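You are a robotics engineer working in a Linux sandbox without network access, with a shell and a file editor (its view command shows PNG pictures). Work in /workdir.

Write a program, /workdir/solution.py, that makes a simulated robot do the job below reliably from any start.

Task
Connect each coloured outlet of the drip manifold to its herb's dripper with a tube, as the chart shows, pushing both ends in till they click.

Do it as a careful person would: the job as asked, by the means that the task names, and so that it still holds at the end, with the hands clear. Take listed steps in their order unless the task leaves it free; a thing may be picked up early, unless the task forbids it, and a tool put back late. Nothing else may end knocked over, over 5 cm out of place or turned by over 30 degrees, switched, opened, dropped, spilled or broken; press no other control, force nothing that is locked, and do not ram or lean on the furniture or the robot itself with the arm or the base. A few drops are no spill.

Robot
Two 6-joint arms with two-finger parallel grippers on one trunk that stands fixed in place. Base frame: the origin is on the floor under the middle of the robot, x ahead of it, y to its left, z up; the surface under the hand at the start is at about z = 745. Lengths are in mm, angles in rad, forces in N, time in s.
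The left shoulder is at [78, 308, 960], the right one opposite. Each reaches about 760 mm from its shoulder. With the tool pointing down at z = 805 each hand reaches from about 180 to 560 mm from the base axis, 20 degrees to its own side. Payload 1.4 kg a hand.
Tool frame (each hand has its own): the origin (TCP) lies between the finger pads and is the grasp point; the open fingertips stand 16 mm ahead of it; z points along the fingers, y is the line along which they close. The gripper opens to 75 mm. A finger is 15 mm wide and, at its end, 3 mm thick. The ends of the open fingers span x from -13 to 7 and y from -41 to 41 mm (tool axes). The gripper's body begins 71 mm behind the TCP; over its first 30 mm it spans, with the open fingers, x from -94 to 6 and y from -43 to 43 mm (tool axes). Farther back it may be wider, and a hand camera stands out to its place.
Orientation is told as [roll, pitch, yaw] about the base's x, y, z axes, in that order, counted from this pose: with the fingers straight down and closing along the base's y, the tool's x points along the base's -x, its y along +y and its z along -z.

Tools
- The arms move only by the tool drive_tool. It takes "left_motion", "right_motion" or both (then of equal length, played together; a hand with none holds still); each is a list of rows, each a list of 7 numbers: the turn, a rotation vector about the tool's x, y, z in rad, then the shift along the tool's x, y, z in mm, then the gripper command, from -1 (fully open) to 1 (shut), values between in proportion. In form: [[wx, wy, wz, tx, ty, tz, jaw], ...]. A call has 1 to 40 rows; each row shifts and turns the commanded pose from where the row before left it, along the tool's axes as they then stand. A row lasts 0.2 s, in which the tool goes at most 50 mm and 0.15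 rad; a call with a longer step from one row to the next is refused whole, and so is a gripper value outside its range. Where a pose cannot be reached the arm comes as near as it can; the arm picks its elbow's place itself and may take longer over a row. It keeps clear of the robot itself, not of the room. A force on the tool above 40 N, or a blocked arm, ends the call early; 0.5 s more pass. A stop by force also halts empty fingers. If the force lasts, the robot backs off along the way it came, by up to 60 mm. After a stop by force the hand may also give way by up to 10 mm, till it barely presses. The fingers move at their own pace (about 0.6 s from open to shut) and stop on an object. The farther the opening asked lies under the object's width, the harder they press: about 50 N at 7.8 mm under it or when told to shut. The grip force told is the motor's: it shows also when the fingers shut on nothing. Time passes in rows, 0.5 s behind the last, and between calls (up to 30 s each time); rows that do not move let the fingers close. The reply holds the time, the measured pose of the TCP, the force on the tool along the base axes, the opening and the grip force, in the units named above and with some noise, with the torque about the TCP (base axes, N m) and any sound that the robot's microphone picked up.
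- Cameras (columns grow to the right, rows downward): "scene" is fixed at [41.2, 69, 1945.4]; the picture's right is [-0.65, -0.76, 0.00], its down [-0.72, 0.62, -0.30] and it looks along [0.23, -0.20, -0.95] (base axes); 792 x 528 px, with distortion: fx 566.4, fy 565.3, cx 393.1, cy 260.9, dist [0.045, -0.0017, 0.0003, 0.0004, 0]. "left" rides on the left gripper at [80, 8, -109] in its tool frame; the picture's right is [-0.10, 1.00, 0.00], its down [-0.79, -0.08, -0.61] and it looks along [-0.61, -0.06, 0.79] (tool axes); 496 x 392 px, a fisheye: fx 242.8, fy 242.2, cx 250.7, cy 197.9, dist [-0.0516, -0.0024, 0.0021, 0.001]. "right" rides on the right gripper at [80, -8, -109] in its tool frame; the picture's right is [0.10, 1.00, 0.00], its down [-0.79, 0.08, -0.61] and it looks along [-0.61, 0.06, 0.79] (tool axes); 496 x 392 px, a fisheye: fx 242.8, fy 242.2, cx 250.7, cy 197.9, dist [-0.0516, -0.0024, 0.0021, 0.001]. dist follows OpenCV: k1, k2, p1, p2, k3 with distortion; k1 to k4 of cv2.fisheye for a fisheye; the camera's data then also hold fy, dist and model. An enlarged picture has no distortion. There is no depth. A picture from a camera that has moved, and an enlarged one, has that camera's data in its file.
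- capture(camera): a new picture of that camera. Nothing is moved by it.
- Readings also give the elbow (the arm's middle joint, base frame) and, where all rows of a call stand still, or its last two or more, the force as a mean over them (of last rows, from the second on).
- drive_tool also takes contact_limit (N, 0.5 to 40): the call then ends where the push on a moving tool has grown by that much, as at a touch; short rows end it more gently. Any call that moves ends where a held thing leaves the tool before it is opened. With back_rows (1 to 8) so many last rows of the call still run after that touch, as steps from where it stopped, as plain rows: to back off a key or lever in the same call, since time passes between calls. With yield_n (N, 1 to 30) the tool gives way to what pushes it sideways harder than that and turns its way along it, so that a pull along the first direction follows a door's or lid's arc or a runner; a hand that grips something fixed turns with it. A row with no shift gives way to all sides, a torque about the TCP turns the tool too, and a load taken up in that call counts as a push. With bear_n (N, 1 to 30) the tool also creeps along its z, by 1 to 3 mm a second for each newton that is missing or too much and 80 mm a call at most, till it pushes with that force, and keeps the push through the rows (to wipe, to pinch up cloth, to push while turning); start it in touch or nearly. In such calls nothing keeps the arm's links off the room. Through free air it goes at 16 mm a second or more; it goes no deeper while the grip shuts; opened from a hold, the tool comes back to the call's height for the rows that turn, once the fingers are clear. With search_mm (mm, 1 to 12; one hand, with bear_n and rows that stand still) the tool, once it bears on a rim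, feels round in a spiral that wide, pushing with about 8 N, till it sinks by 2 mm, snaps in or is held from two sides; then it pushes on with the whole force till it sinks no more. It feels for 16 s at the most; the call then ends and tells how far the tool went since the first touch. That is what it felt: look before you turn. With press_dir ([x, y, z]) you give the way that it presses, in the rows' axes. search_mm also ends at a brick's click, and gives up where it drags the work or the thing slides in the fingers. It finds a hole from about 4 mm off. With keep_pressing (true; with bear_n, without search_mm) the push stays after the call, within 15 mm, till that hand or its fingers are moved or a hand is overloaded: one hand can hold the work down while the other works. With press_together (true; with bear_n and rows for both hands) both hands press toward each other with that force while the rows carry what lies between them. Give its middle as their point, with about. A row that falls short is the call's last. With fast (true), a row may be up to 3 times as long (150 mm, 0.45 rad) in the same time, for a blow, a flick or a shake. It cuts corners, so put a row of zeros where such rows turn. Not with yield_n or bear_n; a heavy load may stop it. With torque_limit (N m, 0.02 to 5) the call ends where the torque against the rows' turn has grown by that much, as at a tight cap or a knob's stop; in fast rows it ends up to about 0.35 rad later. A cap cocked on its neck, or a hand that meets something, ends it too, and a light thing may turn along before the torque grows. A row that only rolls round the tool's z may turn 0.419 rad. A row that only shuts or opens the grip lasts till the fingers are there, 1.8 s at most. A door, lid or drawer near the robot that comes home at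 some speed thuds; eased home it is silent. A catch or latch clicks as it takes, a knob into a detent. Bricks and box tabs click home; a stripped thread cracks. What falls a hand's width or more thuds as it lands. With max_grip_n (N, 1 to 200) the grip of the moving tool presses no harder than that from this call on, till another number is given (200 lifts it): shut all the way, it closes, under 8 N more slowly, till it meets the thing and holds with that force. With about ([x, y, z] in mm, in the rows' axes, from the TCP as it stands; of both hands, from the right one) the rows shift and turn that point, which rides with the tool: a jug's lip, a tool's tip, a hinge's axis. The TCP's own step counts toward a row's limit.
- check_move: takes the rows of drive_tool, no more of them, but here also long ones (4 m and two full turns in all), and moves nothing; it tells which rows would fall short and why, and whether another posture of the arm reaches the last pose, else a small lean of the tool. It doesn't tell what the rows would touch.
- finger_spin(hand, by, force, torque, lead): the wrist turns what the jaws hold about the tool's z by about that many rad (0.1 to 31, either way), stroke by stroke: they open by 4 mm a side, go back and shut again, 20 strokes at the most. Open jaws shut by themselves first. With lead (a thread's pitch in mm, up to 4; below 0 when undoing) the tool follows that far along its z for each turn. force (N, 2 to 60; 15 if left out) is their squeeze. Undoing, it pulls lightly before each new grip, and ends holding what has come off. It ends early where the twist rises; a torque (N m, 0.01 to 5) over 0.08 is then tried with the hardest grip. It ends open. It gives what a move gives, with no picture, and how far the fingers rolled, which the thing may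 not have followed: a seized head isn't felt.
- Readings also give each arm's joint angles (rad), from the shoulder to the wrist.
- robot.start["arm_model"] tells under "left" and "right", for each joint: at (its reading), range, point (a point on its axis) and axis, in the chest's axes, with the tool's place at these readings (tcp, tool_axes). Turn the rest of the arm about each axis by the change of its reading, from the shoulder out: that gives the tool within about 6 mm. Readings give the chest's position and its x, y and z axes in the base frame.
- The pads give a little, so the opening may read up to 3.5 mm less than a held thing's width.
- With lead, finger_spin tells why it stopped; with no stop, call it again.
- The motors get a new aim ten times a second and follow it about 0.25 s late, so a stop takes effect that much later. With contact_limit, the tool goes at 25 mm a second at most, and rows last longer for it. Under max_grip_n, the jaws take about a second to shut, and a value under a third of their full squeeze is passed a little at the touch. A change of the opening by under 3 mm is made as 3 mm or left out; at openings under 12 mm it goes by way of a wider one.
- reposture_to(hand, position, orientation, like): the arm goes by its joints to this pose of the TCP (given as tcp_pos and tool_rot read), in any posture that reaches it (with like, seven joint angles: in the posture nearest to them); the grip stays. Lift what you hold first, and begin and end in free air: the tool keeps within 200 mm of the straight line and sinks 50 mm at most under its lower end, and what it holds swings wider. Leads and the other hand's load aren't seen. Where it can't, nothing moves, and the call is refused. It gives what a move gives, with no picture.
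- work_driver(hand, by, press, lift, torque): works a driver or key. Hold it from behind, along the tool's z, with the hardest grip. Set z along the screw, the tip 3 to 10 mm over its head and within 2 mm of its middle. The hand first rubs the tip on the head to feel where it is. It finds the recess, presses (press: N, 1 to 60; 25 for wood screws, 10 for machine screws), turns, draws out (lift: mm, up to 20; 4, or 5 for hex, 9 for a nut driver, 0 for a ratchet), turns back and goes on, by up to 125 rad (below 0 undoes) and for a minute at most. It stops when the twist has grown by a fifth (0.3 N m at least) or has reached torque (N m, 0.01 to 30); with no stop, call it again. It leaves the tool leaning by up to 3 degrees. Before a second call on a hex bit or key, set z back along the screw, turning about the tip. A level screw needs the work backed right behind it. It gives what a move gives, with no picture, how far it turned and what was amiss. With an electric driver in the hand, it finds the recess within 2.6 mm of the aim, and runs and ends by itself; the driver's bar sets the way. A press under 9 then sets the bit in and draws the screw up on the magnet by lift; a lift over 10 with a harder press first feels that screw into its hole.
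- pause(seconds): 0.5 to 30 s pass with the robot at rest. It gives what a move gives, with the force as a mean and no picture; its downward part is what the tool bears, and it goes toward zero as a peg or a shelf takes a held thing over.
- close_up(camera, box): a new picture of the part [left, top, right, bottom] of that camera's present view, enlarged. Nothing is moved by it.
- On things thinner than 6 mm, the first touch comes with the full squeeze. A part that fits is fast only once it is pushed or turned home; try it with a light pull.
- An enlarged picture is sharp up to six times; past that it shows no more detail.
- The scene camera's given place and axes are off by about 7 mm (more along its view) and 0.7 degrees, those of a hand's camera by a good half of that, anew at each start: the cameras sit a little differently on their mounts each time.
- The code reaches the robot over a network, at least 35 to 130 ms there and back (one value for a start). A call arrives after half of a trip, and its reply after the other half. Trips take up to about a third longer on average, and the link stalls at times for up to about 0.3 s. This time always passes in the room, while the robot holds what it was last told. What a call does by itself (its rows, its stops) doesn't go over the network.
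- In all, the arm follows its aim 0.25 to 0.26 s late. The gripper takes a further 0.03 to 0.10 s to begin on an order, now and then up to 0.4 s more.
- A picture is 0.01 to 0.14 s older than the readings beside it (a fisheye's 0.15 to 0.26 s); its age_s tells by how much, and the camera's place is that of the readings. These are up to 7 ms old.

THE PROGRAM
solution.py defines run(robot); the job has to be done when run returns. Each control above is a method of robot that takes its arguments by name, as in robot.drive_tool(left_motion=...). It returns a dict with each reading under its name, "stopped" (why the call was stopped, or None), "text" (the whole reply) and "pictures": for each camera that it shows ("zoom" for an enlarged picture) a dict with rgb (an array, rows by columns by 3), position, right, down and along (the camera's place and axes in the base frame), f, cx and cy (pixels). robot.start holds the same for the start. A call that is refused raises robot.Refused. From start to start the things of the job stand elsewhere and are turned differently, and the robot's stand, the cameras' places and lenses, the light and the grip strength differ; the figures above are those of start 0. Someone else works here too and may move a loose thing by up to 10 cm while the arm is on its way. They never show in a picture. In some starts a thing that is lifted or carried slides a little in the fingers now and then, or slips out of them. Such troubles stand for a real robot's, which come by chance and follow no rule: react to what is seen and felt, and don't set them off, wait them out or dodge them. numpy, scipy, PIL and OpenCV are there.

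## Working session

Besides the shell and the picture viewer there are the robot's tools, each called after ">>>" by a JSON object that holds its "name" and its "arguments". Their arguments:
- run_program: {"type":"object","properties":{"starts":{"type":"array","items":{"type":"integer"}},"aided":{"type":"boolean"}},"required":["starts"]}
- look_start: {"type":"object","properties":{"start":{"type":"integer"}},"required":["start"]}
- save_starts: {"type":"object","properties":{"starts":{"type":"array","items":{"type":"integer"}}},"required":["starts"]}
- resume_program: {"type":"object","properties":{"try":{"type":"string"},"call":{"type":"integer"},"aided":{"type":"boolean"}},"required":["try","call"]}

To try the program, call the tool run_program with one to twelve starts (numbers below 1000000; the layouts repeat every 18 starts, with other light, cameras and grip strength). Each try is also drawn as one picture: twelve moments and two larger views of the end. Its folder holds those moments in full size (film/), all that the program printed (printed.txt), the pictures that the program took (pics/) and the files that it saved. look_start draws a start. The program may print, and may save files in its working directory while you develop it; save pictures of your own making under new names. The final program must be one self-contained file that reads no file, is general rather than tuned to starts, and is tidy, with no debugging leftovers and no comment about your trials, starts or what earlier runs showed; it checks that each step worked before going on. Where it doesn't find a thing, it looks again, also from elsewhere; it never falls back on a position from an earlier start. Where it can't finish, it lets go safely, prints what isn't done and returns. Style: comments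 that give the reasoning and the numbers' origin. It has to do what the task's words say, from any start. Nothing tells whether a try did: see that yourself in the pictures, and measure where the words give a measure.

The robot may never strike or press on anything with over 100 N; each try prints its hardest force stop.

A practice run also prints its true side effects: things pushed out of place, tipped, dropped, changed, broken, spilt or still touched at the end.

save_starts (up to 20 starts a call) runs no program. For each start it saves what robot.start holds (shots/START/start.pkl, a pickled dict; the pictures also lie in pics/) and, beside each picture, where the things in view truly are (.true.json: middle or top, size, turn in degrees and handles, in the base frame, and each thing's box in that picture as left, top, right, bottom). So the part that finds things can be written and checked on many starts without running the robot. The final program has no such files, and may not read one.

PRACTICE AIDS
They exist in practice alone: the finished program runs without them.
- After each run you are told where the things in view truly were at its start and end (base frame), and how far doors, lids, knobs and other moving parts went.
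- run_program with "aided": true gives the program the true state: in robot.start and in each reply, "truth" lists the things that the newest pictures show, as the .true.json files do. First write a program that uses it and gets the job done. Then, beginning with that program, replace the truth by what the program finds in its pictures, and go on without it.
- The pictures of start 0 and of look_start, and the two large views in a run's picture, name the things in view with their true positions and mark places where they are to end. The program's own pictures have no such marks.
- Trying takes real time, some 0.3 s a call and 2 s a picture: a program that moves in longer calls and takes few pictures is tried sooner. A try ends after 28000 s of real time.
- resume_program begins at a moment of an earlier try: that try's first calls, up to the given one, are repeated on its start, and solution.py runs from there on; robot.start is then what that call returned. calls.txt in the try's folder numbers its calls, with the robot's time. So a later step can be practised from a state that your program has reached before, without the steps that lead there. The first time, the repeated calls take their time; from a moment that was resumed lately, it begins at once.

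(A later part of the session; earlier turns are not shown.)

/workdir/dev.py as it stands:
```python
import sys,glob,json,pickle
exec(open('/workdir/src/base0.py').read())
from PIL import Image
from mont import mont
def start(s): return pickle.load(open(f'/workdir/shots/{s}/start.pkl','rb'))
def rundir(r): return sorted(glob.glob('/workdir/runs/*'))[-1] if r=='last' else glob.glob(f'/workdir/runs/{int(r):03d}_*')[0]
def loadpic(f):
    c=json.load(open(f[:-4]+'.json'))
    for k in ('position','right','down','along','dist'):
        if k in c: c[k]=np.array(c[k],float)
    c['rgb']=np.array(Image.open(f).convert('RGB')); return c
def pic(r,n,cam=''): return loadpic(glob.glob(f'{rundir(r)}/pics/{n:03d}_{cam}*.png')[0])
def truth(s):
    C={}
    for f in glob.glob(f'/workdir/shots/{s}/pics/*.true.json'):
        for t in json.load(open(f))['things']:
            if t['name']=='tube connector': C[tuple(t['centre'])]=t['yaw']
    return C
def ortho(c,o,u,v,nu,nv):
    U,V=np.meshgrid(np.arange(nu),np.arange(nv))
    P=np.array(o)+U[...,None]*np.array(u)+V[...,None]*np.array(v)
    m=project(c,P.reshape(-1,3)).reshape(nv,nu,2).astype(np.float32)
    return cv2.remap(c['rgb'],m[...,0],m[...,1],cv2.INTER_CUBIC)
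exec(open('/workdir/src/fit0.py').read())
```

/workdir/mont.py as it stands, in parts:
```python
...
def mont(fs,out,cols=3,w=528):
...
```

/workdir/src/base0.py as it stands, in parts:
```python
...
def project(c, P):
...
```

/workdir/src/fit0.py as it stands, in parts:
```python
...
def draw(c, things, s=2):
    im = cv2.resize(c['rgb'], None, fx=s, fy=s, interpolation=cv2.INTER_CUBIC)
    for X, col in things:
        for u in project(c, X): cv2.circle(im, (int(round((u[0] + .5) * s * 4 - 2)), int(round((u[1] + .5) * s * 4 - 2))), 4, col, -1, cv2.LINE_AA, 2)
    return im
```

View /workdir/v/a.png

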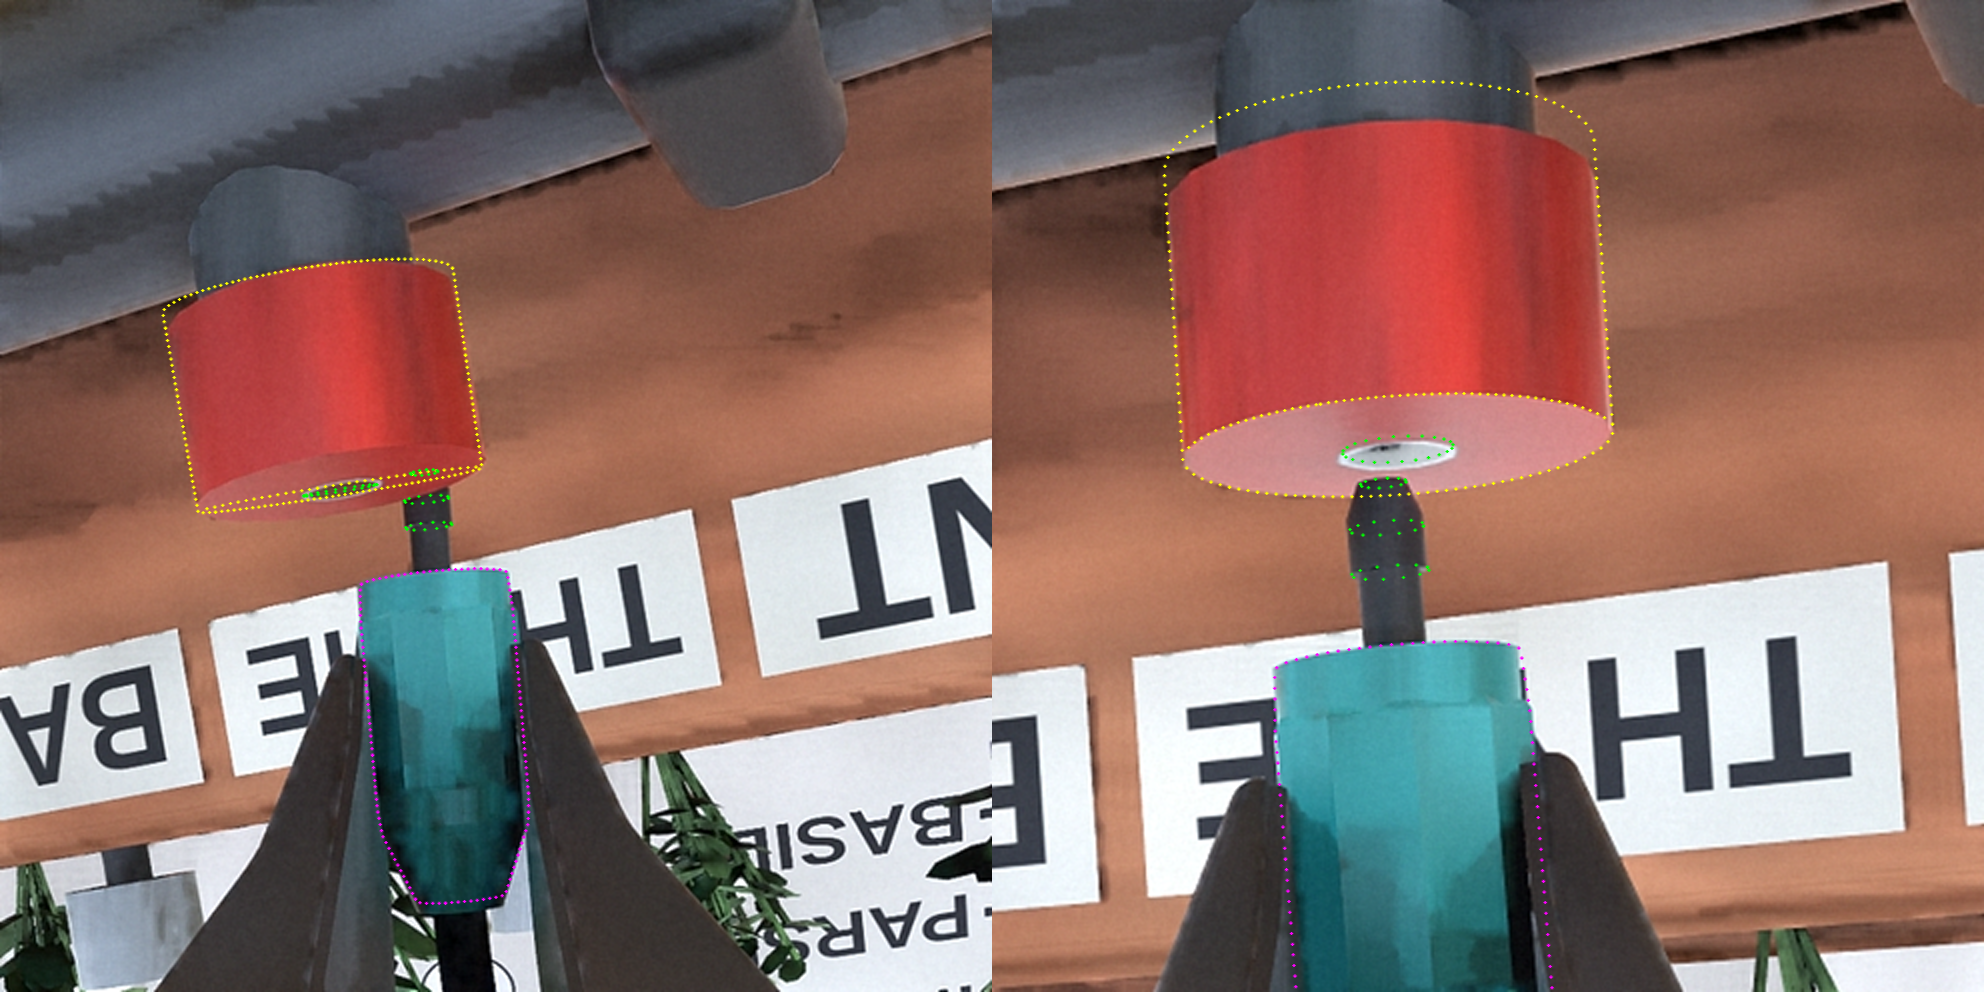

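```bash
cd /workdir; cat > src/rig0.py <<'E'
def plan_view(c, o, u, v, nu, nv, img=None):
    U, V = np.meshgrid(np.arange(nu), np.arange(nv))
    P = np.array(o, float) + U[..., None] * np.array(u, float) + V[..., None] * np.array(v, float)
    m = project(c, P.reshape(-1, 3)).reshape(nv, nu, 2).astype(np.float32)
    return cv2.remap(c['rgb'] if img is None else img, m[..., 0], m[..., 1], cv2.INTER_LINEAR)
def shifted(im, dx, dy):
    return cv2.warpAffine(im, np.float32([[1, 0, dx], [0, 1, dy]]), im.shape[1::-1], flags=cv2.INTER_LINEAR | cv2.WARP_INVERSE_MAP)
def disc_map(c, z):
    top = plan_view(c, [100, -700, z], [2, 0, 0], [0, 2, 0], 300, 700).astype(np.float32)
    top = cv2.GaussianBlur(np.log(top + 12), (0, 0), 1.6)
    def around(r, n): return np.stack([shifted(top, r * np.cos(f), r * np.sin(f)) for f in np.arange(n) * 2 * np.pi / n])
    face = around(3.3, 8); mean = face.mean(0)
    rough = np.linalg.norm(face - mean, axis=3).mean(0)
    out = around(10.5, 12); step = np.linalg.norm(out - mean, axis=3) * (0.3 + 0.7 * (out.max(3) < mean.max(2) + 0.1))
    return np.clip(np.sort(step, axis=0)[2:8].mean(0) - 1.5 * rough, 0, None)
def row_map(m, pitch, yaw):
    at = lambda k: shifted(m, -k * pitch / 2 * np.sin(yaw), k * pitch / 2 * np.cos(yaw))
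    m = np.sqrt(m)
    return np.mean([at(k) for k in range(-3, 4)], 0) - 0.5 * np.mean([at(k + 0.5) for k in range(-4, 4)], 0)
def find_rig(c, scales=(0.985, 1.0, 1.015)):
    mo, md = disc_map(c, 797), disc_map(c, 835); best = None
    for yaw in np.radians(np.arange(-12, 12.1, 1.0)):
        for s in scales:
            so, sd = row_map(mo, 56 * s, yaw), row_map(md, 75 * s, yaw)
            near = shifted(cv2.dilate(sd, np.ones((31, 21), np.uint8)), 57 * np.cos(yaw), 57 * np.sin(yaw))
            tot = so + near; j, i = np.unravel_index(tot.argmax(), tot.shape)
            if best is None or tot[j, i] > best[0]:
                i0, j0 = int(i + 57 * np.cos(yaw)) - 10, max(0, int(j + 57 * np.sin(yaw)) - 15)
                w = sd[j0:j0 + 31, i0:i0 + 21]; b, a = np.unravel_index(w.argmax(), w.shape)
                best = tot[j, i], so[j, i], w.max(), np.array([100 + 2 * i, -700 + 2 * j, 797.]), np.array([100 + 2 * (i0 + a), -700 + 2 * (j0 + b), 835.]), yaw, s
    return best
def sockets(o, d, yaw):
    k = np.arange(3, -4, -1)[:, None] * np.array([-np.sin(yaw), np.cos(yaw), 0])
    return np.vstack([o + 56 * k, d + 75 * k])
E
echo "exec(open('/workdir/src/rig0.py').read())" >> dev.py
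python - <<'E'
exec(open('dev.py').read())
ims=[]
for s in range(18):
    c=start(s)['pictures']['scene']; t=time.time(); b=find_rig(c); print(s,np.array(b[:3]),b[3],b[4]-b[3],np.degrees(b[5]).round(1),b[6],round(time.time()-t,1))
    S=sockets(*b[3:6]); im=draw(c,[(S,(255,0,255))],1); u=project(c,S).mean(0).astype(int); u=np.clip(u,160,[792-160,528-160])
    ims.append(im[u[1]-160:u[1]+160,u[0]-160:u[0]+160])
mont(ims,'v/a.png',6,300)
E
```

```text
0 [2.23 1.01 1.21] [ 292. -186.  797.] [106.   0.  38.] 1.0 1.0 2.7
1 [2.31 1.1  1.21] [ 284. -154.  797.] [108.  -2.  38.] 0.0 1.015 2.4
2 [2.04 0.81 1.24] [338.  -2. 797.] [108.  10.  38.] 0.0 0.985 2.5
3 [2.2  0.97 1.23] [ 328. -200.  797.] [106.   0.  38.] 0.0 0.985 2.3
4 [2.21 0.97 1.24] [ 328. -196.  797.] [108.   0.  38.] 1.0 1.0 2.2
5 [2.07 0.85 1.22] [ 268. -190.  797.] [108.   0.  38.] 0.0 1.0 2.2
6 [1.84 0.74 1.1 ] [382.  42. 797.] [110. -24.  38.] 0.0 1.015 2.3
7 [2.19 0.97 1.23] [ 280. -248.  797.] [108.  -8.  38.] -1.0 1.0 2.3
8 [1.47 0.55 0.92] [328.   2. 797.] [108.  -4.  38.] 0.0 0.985 2.3
9 [1.73 0.85 0.88] [ 282. -128.  797.] [106.   0.  38.] 0.0 0.985 2.4
10 [1.43 0.49 0.93] [326. -52. 797.] [108. -20.  38.] -1.0 1.0 2.4
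11 [2.09 0.94 1.15] [ 242. -104.  797.] [104.   0.  38.] 0.0 0.985 2.4
12 [1.4  0.43 0.97] [330.   4. 797.] [106.   0.  38.] 0.0 0.985 2.5
13 [1.92 0.8  1.12] [330. 118. 797.] [108.  18.  38.] 0.0 1.015 2.5
14 [2.16 0.92 1.24] [ 230. -172.  797.] [106.  -4.  38.] -1.0 1.015 2.5
15 [2.09 0.86 1.23] [334. -10. 797.] [110.  -6.  38.] 0.0 1.015 2.9
16 [2.21 1.01 1.2 ] [ 282. -142.  797.] [106.  -2.  38.] 1.0 1.0 2.9
17 [1.72 0.59 1.14] [ 274. -154.  797.] [106.  18.  38.] 1.0 0.985 2.7
```

View /workdir/v/a.png

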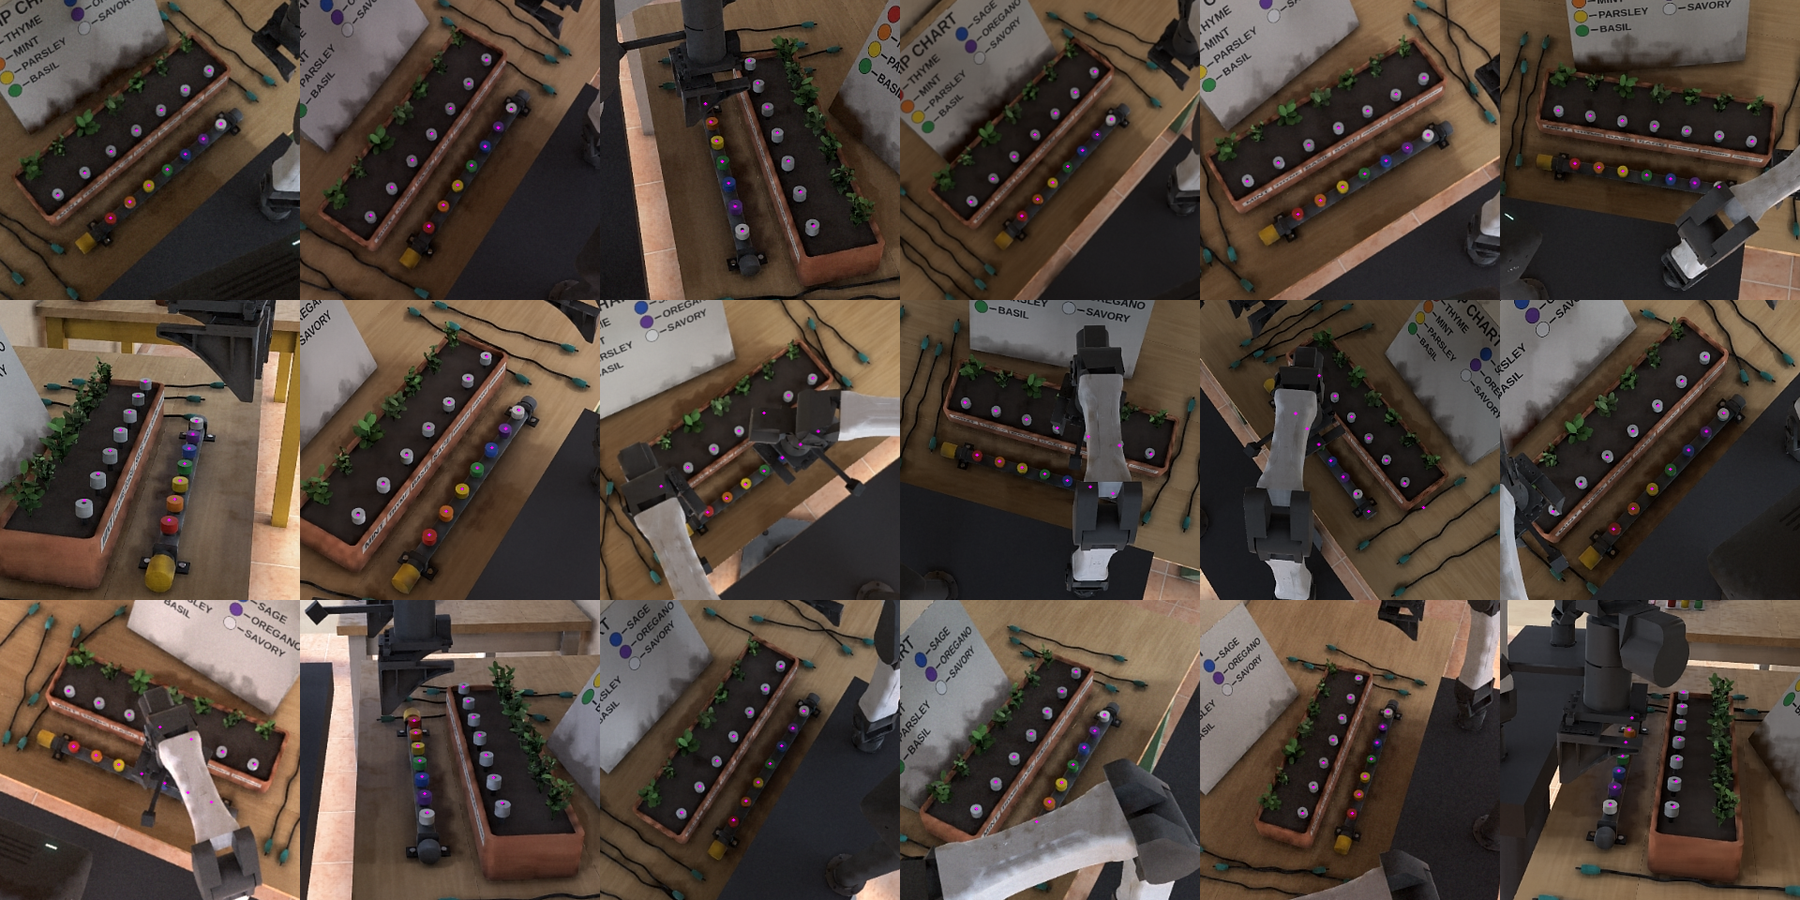

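```bash
cd /workdir; ls -la; ls runs; wc -l src/*.py dev.py mont.py; cat src/base0.py
```

```text
total 52
drwxr-xr-x  8 agent agent 4096 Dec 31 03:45 .
drwxr-xr-x 22 root  root  4096 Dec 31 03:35 ..
-rw-r--r--  1 agent agent 1208 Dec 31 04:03 dev.py
-rw-r--r--  1 agent agent  781 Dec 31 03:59 exp.py
-rw-r--r--  1 agent agent 1207 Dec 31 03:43 mont.py
drwxr-xr-x  2 agent agent 4096 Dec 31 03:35 pics
drwxr-xr-x 11 agent agent 4096 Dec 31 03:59 runs
drwxr-xr-x 20 agent agent 4096 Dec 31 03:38 shots
-rw-r--r--  1 agent agent 7416 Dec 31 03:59 solution.py
drwxr-xr-x  2 agent agent 4096 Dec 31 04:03 src
drwxr-xr-x  3 agent agent 4096 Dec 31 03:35 start0
drwxr-xr-x  2 agent agent 4096 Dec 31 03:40 v
002_start6
003_start6
004_start6
005_start6
006_start6
007_start6
008_start6
009_start6
010_start6
   91 src/base0.py
   93 src/fit0.py
    1 src/model6.py
   34 src/rig0.py
   25 dev.py
   24 mont.py
  268 total
import numpy as np, cv2, pickle, time
from scipy.spatial.transform import Rotation as Rot
np.set_printoptions(precision=2, suppress=True, linewidth=160)
R0 = np.diag([-1., 1., -1.])
def unit(v):
    v = np.asarray(v, float); return v / np.linalg.norm(v, axis=-1, keepdims=True)
def rpy2R(r): return Rot.from_euler('xyz', r).as_matrix() @ R0
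def R2rpy(R): return Rot.from_matrix(R @ R0).as_euler('xyz')
def rot(v): return Rot.from_rotvec(v).as_matrix()
def logR(R): return Rot.from_matrix(R).as_rotvec()
def frame(z, y):
    z = unit(z); y = unit(np.asarray(y, float) - z * np.dot(y, z)); return np.stack([np.cross(y, z), y, z], 1)
LOG = []
class Bot:
    def __init__(s, robot):
        s.r = robot; s.last = robot.start; s.jaw = {'left': -1, 'right': -1}
        s.cmd = {h: s.pose(h) for h in ('left', 'right')}
    def pose(s, h):
        return np.array(s.last[h + '_tcp_pos']), rpy2R(s.last[h + '_tool_rot'])
    def call(s, name, **k):
        r = getattr(s.r, name)(**k)
        LOG.append((name, k, {a: b for a, b in r.items() if a != 'pictures'}))
        if 'left_tcp_pos' in r: s.last = r
        return r
    def rows(s, h, p, R, speed=30, wspeed=0.12):
        p0, Rc = s.cmd[h]; w = logR(Rc.T @ R)
        n = int(max(1, np.ceil(np.linalg.norm(p - p0) / speed), np.ceil(np.linalg.norm(w) / wspeed)))
        out = []
        for i in range(n):
            Ri = Rc @ rot(w * i / n)
            out.append([*(w / n), *(Ri.T @ (p - p0) / n), s.jaw[h]])
        return [[float(x) for x in r] for r in out]
    def go(s, h, p, R=None, speed=30, wspeed=0.12, **k):
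        p = np.array(p, float); R = s.cmd[h][1] if R is None else R
        rows = s.rows(h, p, R, speed, wspeed)
        for i in range(0, len(rows), 40):
            r = s.call('drive_tool', **{h + '_motion': rows[i:i + 40]}, **k)
        s.cmd[h] = (p, R)
        s.show(h)
        return r
    def grip(s, h, jaw, n=1, **k):
        s.jaw[h] = jaw
        r = s.call('drive_tool', **{h + '_motion': [[0, 0, 0, 0, 0, 0, jaw]] * n}, **k); s.show(h); return r
    def show(s, h):
        r = s.last; p, R = s.pose(h); pc, Rc = s.cmd[h]
        extra = [f'{k}={v}' for k, v in r.items() if "stopped" not in k and not any(k.startswith(a + b) for a in ('left_', 'right_', 'chest') for b in ('',)) and k not in ('text', 'pictures', 'time', 'stopped', 'truth') and 'allow a turn' not in k]
        print(len(LOG), r['time'], h, p, 'err', p - pc, np.degrees(logR(R @ Rc.T)), 'F', r[h + '_wrist_force'], 'w', r[h + '_gripper_width'], r[h + '_gripper_force'], r['stopped'] or '', *extra)
    def save(s):
        pickle.dump(LOG, open('log.pkl', 'wb'))
def project(c, P):
    X = (np.atleast_2d(P) - c['position']) @ np.stack([c['right'], c['down'], c['along']], 1)
    d = c.get('dist'); x, y = X[:, 0] / X[:, 2], X[:, 1] / X[:, 2]
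    if d is not None and c['model'] == 'fisheye':
        r = np.hypot(X[:, 0], X[:, 1]); t = np.arctan2(r, X[:, 2]); t = t * (1 + d[0] * t**2 + d[1] * t**4 + d[2] * t**6 + d[3] * t**8)
        x, y = X[:, 0] / r * t, X[:, 1] / r * t
    elif d is not None:
        r2 = x * x + y * y; k = 1 + d[0] * r2 + d[1] * r2 * r2
        x, y = x * k + 2 * d[2] * x * y + d[3] * (r2 + 2 * x * x), y * k + d[2] * (r2 + 2 * y * y) + 2 * d[3] * x * y
    return np.stack([c['f'] * x + c['cx'], c.get('fy', c['f']) * y + c['cy']], 1)
def zoom_at(b, cam, c, P, half):
    u = project(c, P)[0]; H, W = c['rgb'].shape[:2]
    hw = half; hh = half * H / W
    return b.call('close_up', camera=cam, box=[int(max(0, u[0] - hw)), int(max(0, u[1] - hh)), int(min(W, u[0] + hw)), int(min(H, u[1] + hh))])['pictures']['zoom']
def tool_for(a, back, theta):
    """tool axes for a spigot direction a, 'back' = side of the hand (perp. to a), theta between tool z and a"""
    a = unit(a); b = unit(np.asarray(back, float) - a * np.dot(back, a))
    z = np.cos(theta) * a - np.sin(theta) * b; x = np.sin(theta) * a + np.cos(theta) * b
    return np.stack([x, np.cross(z, x), z], 1)
def rays(c, uv):
    uv = np.atleast_2d(np.array(uv, float)); K = np.array([[c['f'], 0, c['cx']], [0, c.get('fy', c['f']), c['cy']], [0, 0, 1]])
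    if 'dist' not in c: n = (uv - [c['cx'], c['cy']]) / c['f']
    elif c['model'] == 'fisheye': n = cv2.fisheye.undistortPoints(uv[None], K, c['dist'])[0]
    else: n = cv2.undistortPoints(uv[None], K, c['dist'])[:, 0]
    return unit(n[:, :1] * c['right'] + n[:, 1:] * c['down'] + c['along'])
def fk(m, q, chest=(0, 0, 960)):
    R = np.eye(3); t = np.zeros(3); pts = []; axs = []
    for i in range(7):
        a = np.array(m['axis'][i]); p = np.array(m['point'][i])
        pts.append(R @ p + t + chest); axs.append(R @ a)
        Ri = rot(a * (q[i] - m['at'][i])); t = t + R @ (p - Ri @ p); R = R @ Ri
    return R @ m['tcp'] + t + chest, R @ np.array(m['tool_axes']).T, np.array(pts), np.array(axs)
IDX=[0,1,3,4,5,6]
def jac(m,q,P=None):
    p,R,pts,ax=fk(m,q); p=p if P is None else P
    return np.vstack([np.cross(ax,(p-pts)/1000).T,ax.T])[:,IDX]
def ik(m,p,R,q):
    q=np.array(q,float)
    for i in range(15):
        p1,R1,_,_=fk(m,q); q[IDX]+=np.linalg.solve(jac(m,q),np.r_[(p-p1)/1000,logR(R@R1.T)])
    return q
KP=np.array([80,80,80,10,10,10.])
```

```bash
cd /workdir; cat src/fit0.py; cat src/rig0.py; cat dev.py; cat mont.py
```

```text
def across(a):
    e = unit(np.cross(a, [0., 0., 1.] if abs(a[2]) < 0.9 else [0., 1., 0.]))
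    return e, np.cross(a, e)
def rings(P, a, profile, n=48, phase=0., e1=None):
    if e1 is None: e1, e2 = across(a)
    else: e1 = unit(e1 - a * (e1 @ a)); e2 = np.cross(a, e1)
    f = phase + np.arange(n) * 2 * np.pi / n
    circle = np.cos(f)[:, None] * e1 + np.sin(f)[:, None] * e2
    return np.concatenate([P + t * a + r * circle for t, r in profile])
def along_path(c, X, step, closed=True):
    """even samples on a 3-d polygon with their normals in the picture"""
    if closed: X = np.vstack([X, X[:1]])
    u = project(c, X); d = np.diff(u, axis=0); l = np.linalg.norm(d, axis=1) + 1e-9
    s = np.r_[0, np.cumsum(l)]; at = np.arange(step / 2, s[-1], step)
    i = np.clip(np.searchsorted(s, at) - 1, 0, len(l) - 1); w = ((at - s[i]) / l[i])[:, None]
    return X[i] * (1 - w) + X[i + 1] * w, np.stack([d[i, 1], -d[i, 0]], 1) / l[i, None]
def outline(c, X, n):
    u = project(c, X).astype(np.float32)
    i = cv2.convexHull(u, returnPoints=False)[:, 0]
    return along_path(c, X[i], cv2.arcLength(u[i], True) / n)
def smooth(c):
    if 'soft' not in c: c['soft'] = cv2.GaussianBlur(c['rgb'].astype(np.float32), (0, 0), 0.8)
    return c['soft']
def profiles(c, u, n, d):
    t = np.stack([-n[:, 1], n[:, 0]], 1); out = 0
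    for k in (-1.5, 0, 1.5):
        g = (u[:, None] + k * t[:, None] + d[None, :, None] * n[:, None]).astype(np.float32)
        out = out + cv2.remap(smooth(c), g[..., 0], g[..., 1], cv2.INTER_LINEAR, borderMode=cv2.BORDER_REPLICATE) / 3
    return out
def tealness(rgb):
    r, g, b = (rgb[..., i].astype(np.float32) for i in range(3))
    return (np.minimum(g, b) - r - 0.3 * np.abs(g - b)) / (np.maximum(g, b) + 12)
def find_edges(c, u, n, reach, gate=None):
    d = np.arange(-reach - 4, reach + 4.1, 1.0)
    p = profiles(c, u, n, d)
    g = np.linalg.norm(p[:, 5:-3] - p[:, 3:-5], axis=2) / (np.linalg.norm(p[:, 5:-3] + p[:, 3:-5], axis=2) / 2 + 40)
    d = d[4:-4]
    s = np.sqrt(g) * np.exp(-0.5 * (d / reach) ** 2)
    if gate is not None: s = s * gate(p[:, :-8] + p[:, 1:-7], p[:, 8:] + p[:, 7:-1])
    peak = np.zeros_like(g, bool); peak[:, 1:-1] = (g[:, 1:-1] >= g[:, :-2]) & (g[:, 1:-1] > g[:, 2:])
    s = s * peak; i = np.clip(s.argmax(1), 1, len(d) - 2); k = np.arange(len(i))
    a, b, e = g[k, i - 1], g[k, i], g[k, i + 1]
    off = d[i] + np.clip(0.5 * (a - e) / (a - 2 * b + e - 1e-9), -0.5, 0.5)
    H, W = c['rgb'].shape[:2]
    inside = (u[:, 0] > 3) & (u[:, 1] > 3) & (u[:, 0] < W - 4) & (u[:, 1] < H - 4)
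    return off, np.clip((s[k, i] - 0.1) / 0.15, 0, 1) * inside
def teal_gate(inner, outer):
    ti, to = tealness(inner / 2), tealness(outer / 2)
    return np.clip((ti - to) / 0.25, 0, 1) * np.clip((ti - 0.1) / 0.15, 0, 1) * np.clip((0.45 - to) / 0.2, 0, 1)
def refine(views, P, a, marks, reaches, prior=None):
    """marks(c,P,a) -> [(X, n, gate, weight)]"""
    for reach in reaches:
        e1, e2 = across(a); J, r, w = [], [], []
        for c in views:
            for X, n, gate, weight in marks(c, P, a):
                if not len(X): continue
                u = project(c, X); off, s = find_edges(c, u, n, reach, gate)
                moves = [*np.eye(3), np.cross(e1, X - P) / 20, np.cross(e2, X - P) / 20]
                J.append(np.stack([((project(c, X + 0.05 * m) - u) * n).sum(1) / 0.05 for m in moves], 1)); r.append(off); w.append(s * weight)
        J, r, w = np.concatenate(J), np.concatenate(r), np.concatenate(w)
        A0 = np.eye(5) * 0.02; b0 = np.zeros(5)
        for row, miss in (prior(P, a, e1, e2) if prior else []): A0 += np.outer(row, row); b0 += row * miss
        x = np.zeros(5)
        for scale in (reach, reach / 2, reach / 4, max(reach / 6, 0.5)):
            k = w / (1 + ((r - J @ x) / scale) ** 2) ** 1.5
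            x = np.linalg.solve(A0 + (J.T * k) @ J, b0 + (J.T * k) @ r)
        P = P + x[:3]; a = rot((e1 * x[3] + e2 * x[4]) / 20) @ a
    res = r - J @ x
    return P, a, float(np.mean((w > 0.3) & (np.abs(res) < 1.2)))
BODY = [(0, 6.9), (-3.3, 6.9), (-3.31, 7.15), (-21, 7.15), (-23.5, 6.9), (-30, 4.2)]
SPIGOT = [(10, 1.3), (7.5, 2.1), (5, 2.2)]
def connector_marks(hidden=None):
    def marks(c, P, a):
        X, n = outline(c, rings(P, a, BODY), 140); t = (X - P) @ a
        keep = np.ones(len(X), bool) if hidden is None else ~hidden(c, X)
        w = np.where((t < -3) & (t > -22), 0.3, 1.0)
        return [(X[keep], n[keep], teal_gate, w[keep])]
    return marks
SOCK_R, SOCK_H, SOCK_N = 12., 16., 60
def socket_marks(hidden=None):
    def marks(c, P, a):
        X, n = outline(c, rings(P, a, [(0, SOCK_R), (-SOCK_H, SOCK_R)], SOCK_N), 160)
        Y, m = along_path(c, rings(P, a, [(0, SOCK_R)], SOCK_N), 4)
        k = unit(Y - P) @ unit(np.cross(a, np.cross(c['position'] - P, a))) > 0.25
        out = [(X, n), (Y[k], m[k])]
        if hidden: out = [(X[~hidden(c, X)], n[~hidden(c, X)]) for X, n in out]
        return [(X, n, None, 1.0) for X, n in out]
    return marks
def draw(c, things, s=2):
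    im = cv2.resize(c['rgb'], None, fx=s, fy=s, interpolation=cv2.INTER_CUBIC)
    for X, col in things:
        for u in project(c, X): cv2.circle(im, (int(round((u[0] + .5) * s * 4 - 2)), int(round((u[1] + .5) * s * 4 - 2))), 4, col, -1, cv2.LINE_AA, 2)
    return im
def plan_view(c, o, u, v, nu, nv, img=None):
    U, V = np.meshgrid(np.arange(nu), np.arange(nv))
    P = np.array(o, float) + U[..., None] * np.array(u, float) + V[..., None] * np.array(v, float)
    m = project(c, P.reshape(-1, 3)).reshape(nv, nu, 2).astype(np.float32)
    return cv2.remap(c['rgb'] if img is None else img, m[..., 0], m[..., 1], cv2.INTER_LINEAR)
def shifted(im, dx, dy):
    return cv2.warpAffine(im, np.float32([[1, 0, dx], [0, 1, dy]]), im.shape[1::-1], flags=cv2.INTER_LINEAR | cv2.WARP_INVERSE_MAP)
def disc_map(c, z):
    top = plan_view(c, [100, -700, z], [2, 0, 0], [0, 2, 0], 300, 700).astype(np.float32)
    top = cv2.GaussianBlur(np.log(top + 12), (0, 0), 1.6)
    def around(r, n): return np.stack([shifted(top, r * np.cos(f), r * np.sin(f)) for f in np.arange(n) * 2 * np.pi / n])
    face = around(3.3, 8); mean = face.mean(0)
    rough = np.linalg.norm(face - mean, axis=3).mean(0)
    out = around(10.5, 12); step = np.linalg.norm(out - mean, axis=3) * (0.3 + 0.7 * (out.max(3) < mean.max(2) + 0.1))
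    return np.clip(np.sort(step, axis=0)[2:8].mean(0) - 1.5 * rough, 0, None)
def row_map(m, pitch, yaw):
    at = lambda k: shifted(m, -k * pitch / 2 * np.sin(yaw), k * pitch / 2 * np.cos(yaw))
    m = np.sqrt(m)
    return np.mean([at(k) for k in range(-3, 4)], 0) - 0.5 * np.mean([at(k + 0.5) for k in range(-4, 4)], 0)
def find_rig(c, scales=(0.985, 1.0, 1.015)):
    mo, md = disc_map(c, 797), disc_map(c, 835); best = None
    for yaw in np.radians(np.arange(-12, 12.1, 1.0)):
        for s in scales:
            so, sd = row_map(mo, 56 * s, yaw), row_map(md, 75 * s, yaw)
            near = shifted(cv2.dilate(sd, np.ones((31, 21), np.uint8)), 57 * np.cos(yaw), 57 * np.sin(yaw))
            tot = so + near; j, i = np.unravel_index(tot.argmax(), tot.shape)
            if best is None or tot[j, i] > best[0]:
                i0, j0 = int(i + 57 * np.cos(yaw)) - 10, max(0, int(j + 57 * np.sin(yaw)) - 15)
                w = sd[j0:j0 + 31, i0:i0 + 21]; b, a = np.unravel_index(w.argmax(), w.shape)
                best = tot[j, i], so[j, i], w.max(), np.array([100 + 2 * i, -700 + 2 * j, 797.]), np.array([100 + 2 * (i0 + a), -700 + 2 * (j0 + b), 835.]), yaw, s
    return best
def sockets(o, d, yaw):
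    k = np.arange(3, -4, -1)[:, None] * np.array([-np.sin(yaw), np.cos(yaw), 0])
    return np.vstack([o + 56 * k, d + 75 * k])
import sys,glob,json,pickle
exec(open('/workdir/src/base0.py').read())
from PIL import Image
from mont import mont
def start(s): return pickle.load(open(f'/workdir/shots/{s}/start.pkl','rb'))
def rundir(r): return sorted(glob.glob('/workdir/runs/*'))[-1] if r=='last' else glob.glob(f'/workdir/runs/{int(r):03d}_*')[0]
def loadpic(f):
    c=json.load(open(f[:-4]+'.json'))
    for k in ('position','right','down','along','dist'):
        if k in c: c[k]=np.array(c[k],float)
    c['rgb']=np.array(Image.open(f).convert('RGB')); return c
def pic(r,n,cam=''): return loadpic(glob.glob(f'{rundir(r)}/pics/{n:03d}_{cam}*.png')[0])
def truth(s):
    C={}
    for f in glob.glob(f'/workdir/shots/{s}/pics/*.true.json'):
        for t in json.load(open(f))['things']:
            if t['name']=='tube connector': C[tuple(t['centre'])]=t['yaw']
    return C
def ortho(c,o,u,v,nu,nv):
    U,V=np.meshgrid(np.arange(nu),np.arange(nv))
    P=np.array(o)+U[...,None]*np.array(u)+V[...,None]*np.array(v)
    m=project(c,P.reshape(-1,3)).reshape(nv,nu,2).astype(np.float32)
    return cv2.remap(c['rgb'],m[...,0],m[...,1],cv2.INTER_CUBIC)
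exec(open('/workdir/src/fit0.py').read())
exec(open('/workdir/src/rig0.py').read())
import sys,glob
from PIL import Image, ImageDraw
def mont(fs,out,cols=3,w=528):
    ims=[Image.open(f).convert('RGB') if isinstance(f,str) else Image.fromarray(f) for f in fs]
    ims=[im.resize((w,int(im.size[1]*w/im.size[0])),Image.LANCZOS) for im in ims]
    h=max(i.size[1] for i in ims); rows=(len(ims)+cols-1)//cols
    o=Image.new('RGB',(w*cols,h*rows))
    for i,(im,f) in enumerate(zip(ims,fs)):
        if isinstance(f,str): ImageDraw.Draw(im).text((3,3),f.split('/')[-1],fill=(255,255,0))
        o.paste(im,((i%cols)*w,(i//cols)*h))
    o.save(out)
if __name__=='__main__':
    run=sys.argv[1]; R=sorted(glob.glob('/workdir/runs/*'))[-1] if run=='last' else glob.glob(f'/workdir/runs/{run}*')[0]
    cols=int(sys.argv[2]); w=int(sys.argv[3]); sel=sys.argv[4:]
    fs=sorted(glob.glob(R+'/pics/*.png'))
    if sel:
        o=[]
        for s in sel:
            if '-' in s: a,b=map(int,s.split('-')); o+=[f for f in fs if a<=int(f.split('/')[-1].split('_')[0])<=b]
            elif s.isdigit(): o+=[f for f in fs if int(f.split('/')[-1].split('_')[0])==int(s)]
            else: o+=[f for f in fs if s in f.split('/')[-1]]
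        fs=o
    else: fs=fs[3:]
    mont(fs,'/workdir/v/a.png',cols,w)
```

```bash
cd /workdir; cat exp.py; cat runs/010_start6/calls.txt | cut -c1-200 | tail -60; cat runs/010_start6/printed.txt | cut -c1-220; cat src/model6.py
```

```text
def run(robot):
    b = Bot.__new__(Bot); b.r=robot; b.jaw={'left':1,'right':-1}; h='left'; m=MODEL[h]
    b.call('pause',seconds=0.5); b.cmd={h:b.pose(h)}; b.show(h)
    def look():
        b.call('close_up',camera=h,box=[220,125,300,215]); b.call('close_up',camera='scene',box=[402,282,468,326])
    p,R=b.pose(h); tip=p+R@[3,0,27]
    Q=rot(-0.09*np.array([0.94,-0.34,0]))
    b.go(h,tip+Q@(p-tip)+[-3,1,0],Q@R,speed=2,wspeed=0.02); look()
    b.grip(h,0.45,n=2)
    b.go(h,b.cmd[h][0]+[0,0,-6]); look()
    b.grip(h,1,n=3,max_grip_n=200); look()
    for F in (10,18,28):
        R=b.pose(h)[1]; d=(R.T@[0,0,-1]).tolist()
        r=b.call('drive_tool',left_motion=[[0,0,0,0,0,0,1]]*15,bear_n=F,press_dir=d); b.show(h); print(b.last['left_tool_rot'])
        look()
    b.save()
1 2.6 s drive_tool
2 4.6 s drive_tool
3 5.7 s drive_tool
4 5.7 s capture
5 5.8 s close_up
6 8.1 s drive_tool
7 8.2 s close_up
8 8.3 s close_up
9 9.3 s drive_tool
10 9.4 s close_up
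11 9.5 s close_up
12 11.1 s drive_tool
13 11.2 s close_up
14 11.3 s close_up
15 14.7 s drive_tool
16 14.8 s capture
17 14.8 s capture
18 16.0 s drive_tool
19 17.1 s pause
20 17.9 s drive_tool
21 18.7 s drive_tool
22 19.5 s drive_tool
23 20.2 s drive_tool
24 21.0 s drive_tool
25 21.1 s close_up
26 21.2 s close_up
27 30.9 s drive_tool
28 32.0 s pause
29 33.2 s drive_tool
30 35.1 s drive_tool
31 35.2 s close_up
32 35.3 s close_up
33 37.3 s drive_tool
34 37.4 s close_up
35 37.5 s close_up
36 39.5 s drive_tool
37 40.5 s pause
38 42.1 s drive_tool
39 42.2 s close_up
40 42.3 s close_up
41 43.3 s drive_tool
42 44.1 s drive_tool
43 44.2 s close_up
44 44.2 s close_up
45 45.6 s drive_tool
46 45.7 s close_up
47 45.8 s close_up
48 49.4 s drive_tool
49 49.5 s close_up
50 49.6 s close_up
51 53.2 s drive_tool
52 53.2 s close_up
53 53.3 s close_up
54 56.9 s drive_tool
55 57.0 s close_up
56 57.1 s close_up
1 40.5 left [374.6 213.2 830.7] err [0. 0. 0.] [0. 0. 0.] F [-0.9, 1.5, -1.5] w 13.3 8.4 
2 42.1 left [376.  217.2 831.7] err [3.58 0.73 1.1 ] [ 0.63 -0.43  0.22] F [2.0, -0.9, -0.6] w 13.3 8.2 
5 43.3 left [370.2 218.9 831.3] err [-2.22  2.43  0.7 ] [0.84 0.99 0.22] F [1.6, -0.1, 0.2] w 20.4 0.1 
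6 44.1 left [370.2 217.7 827.7] err [-2.22  1.23  3.1 ] [0.84 0.76 0.07] F [-0.2, 0.9, 0.9] w 20.4 0.5 
9 45.6 left [370.4 218.8 827.5] err [-2.02  2.33  2.9 ] [0.85 0.58 0.25] F [0.8, 0.9, 2.6] w 12.2 52.9 
12 49.4 left [370.6 219.2 826.5] err [-1.82  2.73  1.9 ] [0.74 0.61 0.34] F [-3.3, 1.0, 11.6] w 12.2 53.4 
[-0.087, -0.251, -0.26]
15 53.2 left [370.6 218.4 825.5] err [-1.82  1.93  0.9 ] [0.68 0.39 0.23] F [-3.2, 0.7, 18.4] w 12.2 52.7 
[-0.087, -0.255, -0.262]
18 56.9 left [370.4 218.8 823.3] err [-2.02  2.33 -1.3 ] [0.64 0.22 0.34] F [-6.6, 2.2, 28.8] w 12.2 53.0 
[-0.087, -0.258, -0.26]
MODEL={'left': {'at': [0.11292, 0.0281, 0.0, 1.58127, 1.52873, 1.56731, 0.11362], 'range': [[-2.58309, 3.01942], [-1.53589, 2.05949], [0.0, 0.0], [0.03491, 3.05433], [-1.53589, 1.53589], [0.03491, 3.10669], [-2.05949, 2.05949]], 'point': [[60.0, 300.0, -40.9], [79.9, 297.7, 0.0], [79.9, 297.7, 0.0], [87.2, 296.9, 263.9], [332.8, 269.0, 314.4], [372.3, 264.6, 240.5], [333.2, 268.9, 205.1]], 'axis': [[0.0, 0.0, -1.0], [0.1127, 0.9936, 0.0], [0.0, 0.0, 0.0], [0.1127, 0.9936, 0.0], [0.1127, 0.9936, 0.0], [0.9936, -0.1127, 0.0035], [-0.003, 0.0038, 1.0]], 'slides': [False, False, False, False, False, False, False], 'tcp': [289.6, 268.4, 74.0], 'tool_axes': [[-1.0, -0.0007, -0.003], [-0.0007, 1.0, -0.0038], [0.003, -0.0038, -1.0]]}, 'right': {'at': [0.83182, 0.42726, 0.0, 1.30516, 1.40918, 1.56434, 0.82816], 'range': [[-2.58309, 3.01942], [-1.53589, 2.05949], [0.0, 0.0], [0.03491, 3.05433], [-1.53589, 1.53589], [0.03491, 3.10669], [-2.05949, 2.05949]], 'point': [[60.0, -300.0, -40.9], [73.5, -285.2, 0.0], [73.5, -285.2, 0.0], [147.1, -204.3, 240.3], [316.5, -18.5, 260.1], [343.1, 10.7, 186.1], [316.3, -18.3, 150.8]], 'axis': [[0.0, 0.0, 1.0], [-0.7392, 0.6735, 0.0], [0.0, 0.0, 0.0], [-0.7392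, 0.6735, 0.0], [-0.7392, 0.6735, 0.0], [-0.6735, -0.7392, 0.0], [-0.0048, 0.0044, -1.0]], 'slides': [False, False, False, False, False, False, False], 'tcp': [271.7, -17.9, 20.0], 'tool_axes': [[-1.0, -0.0038, 0.0047], [-0.0038, 1.0, 0.0044], [-0.0048, 0.0044, -1.0]]}}
```

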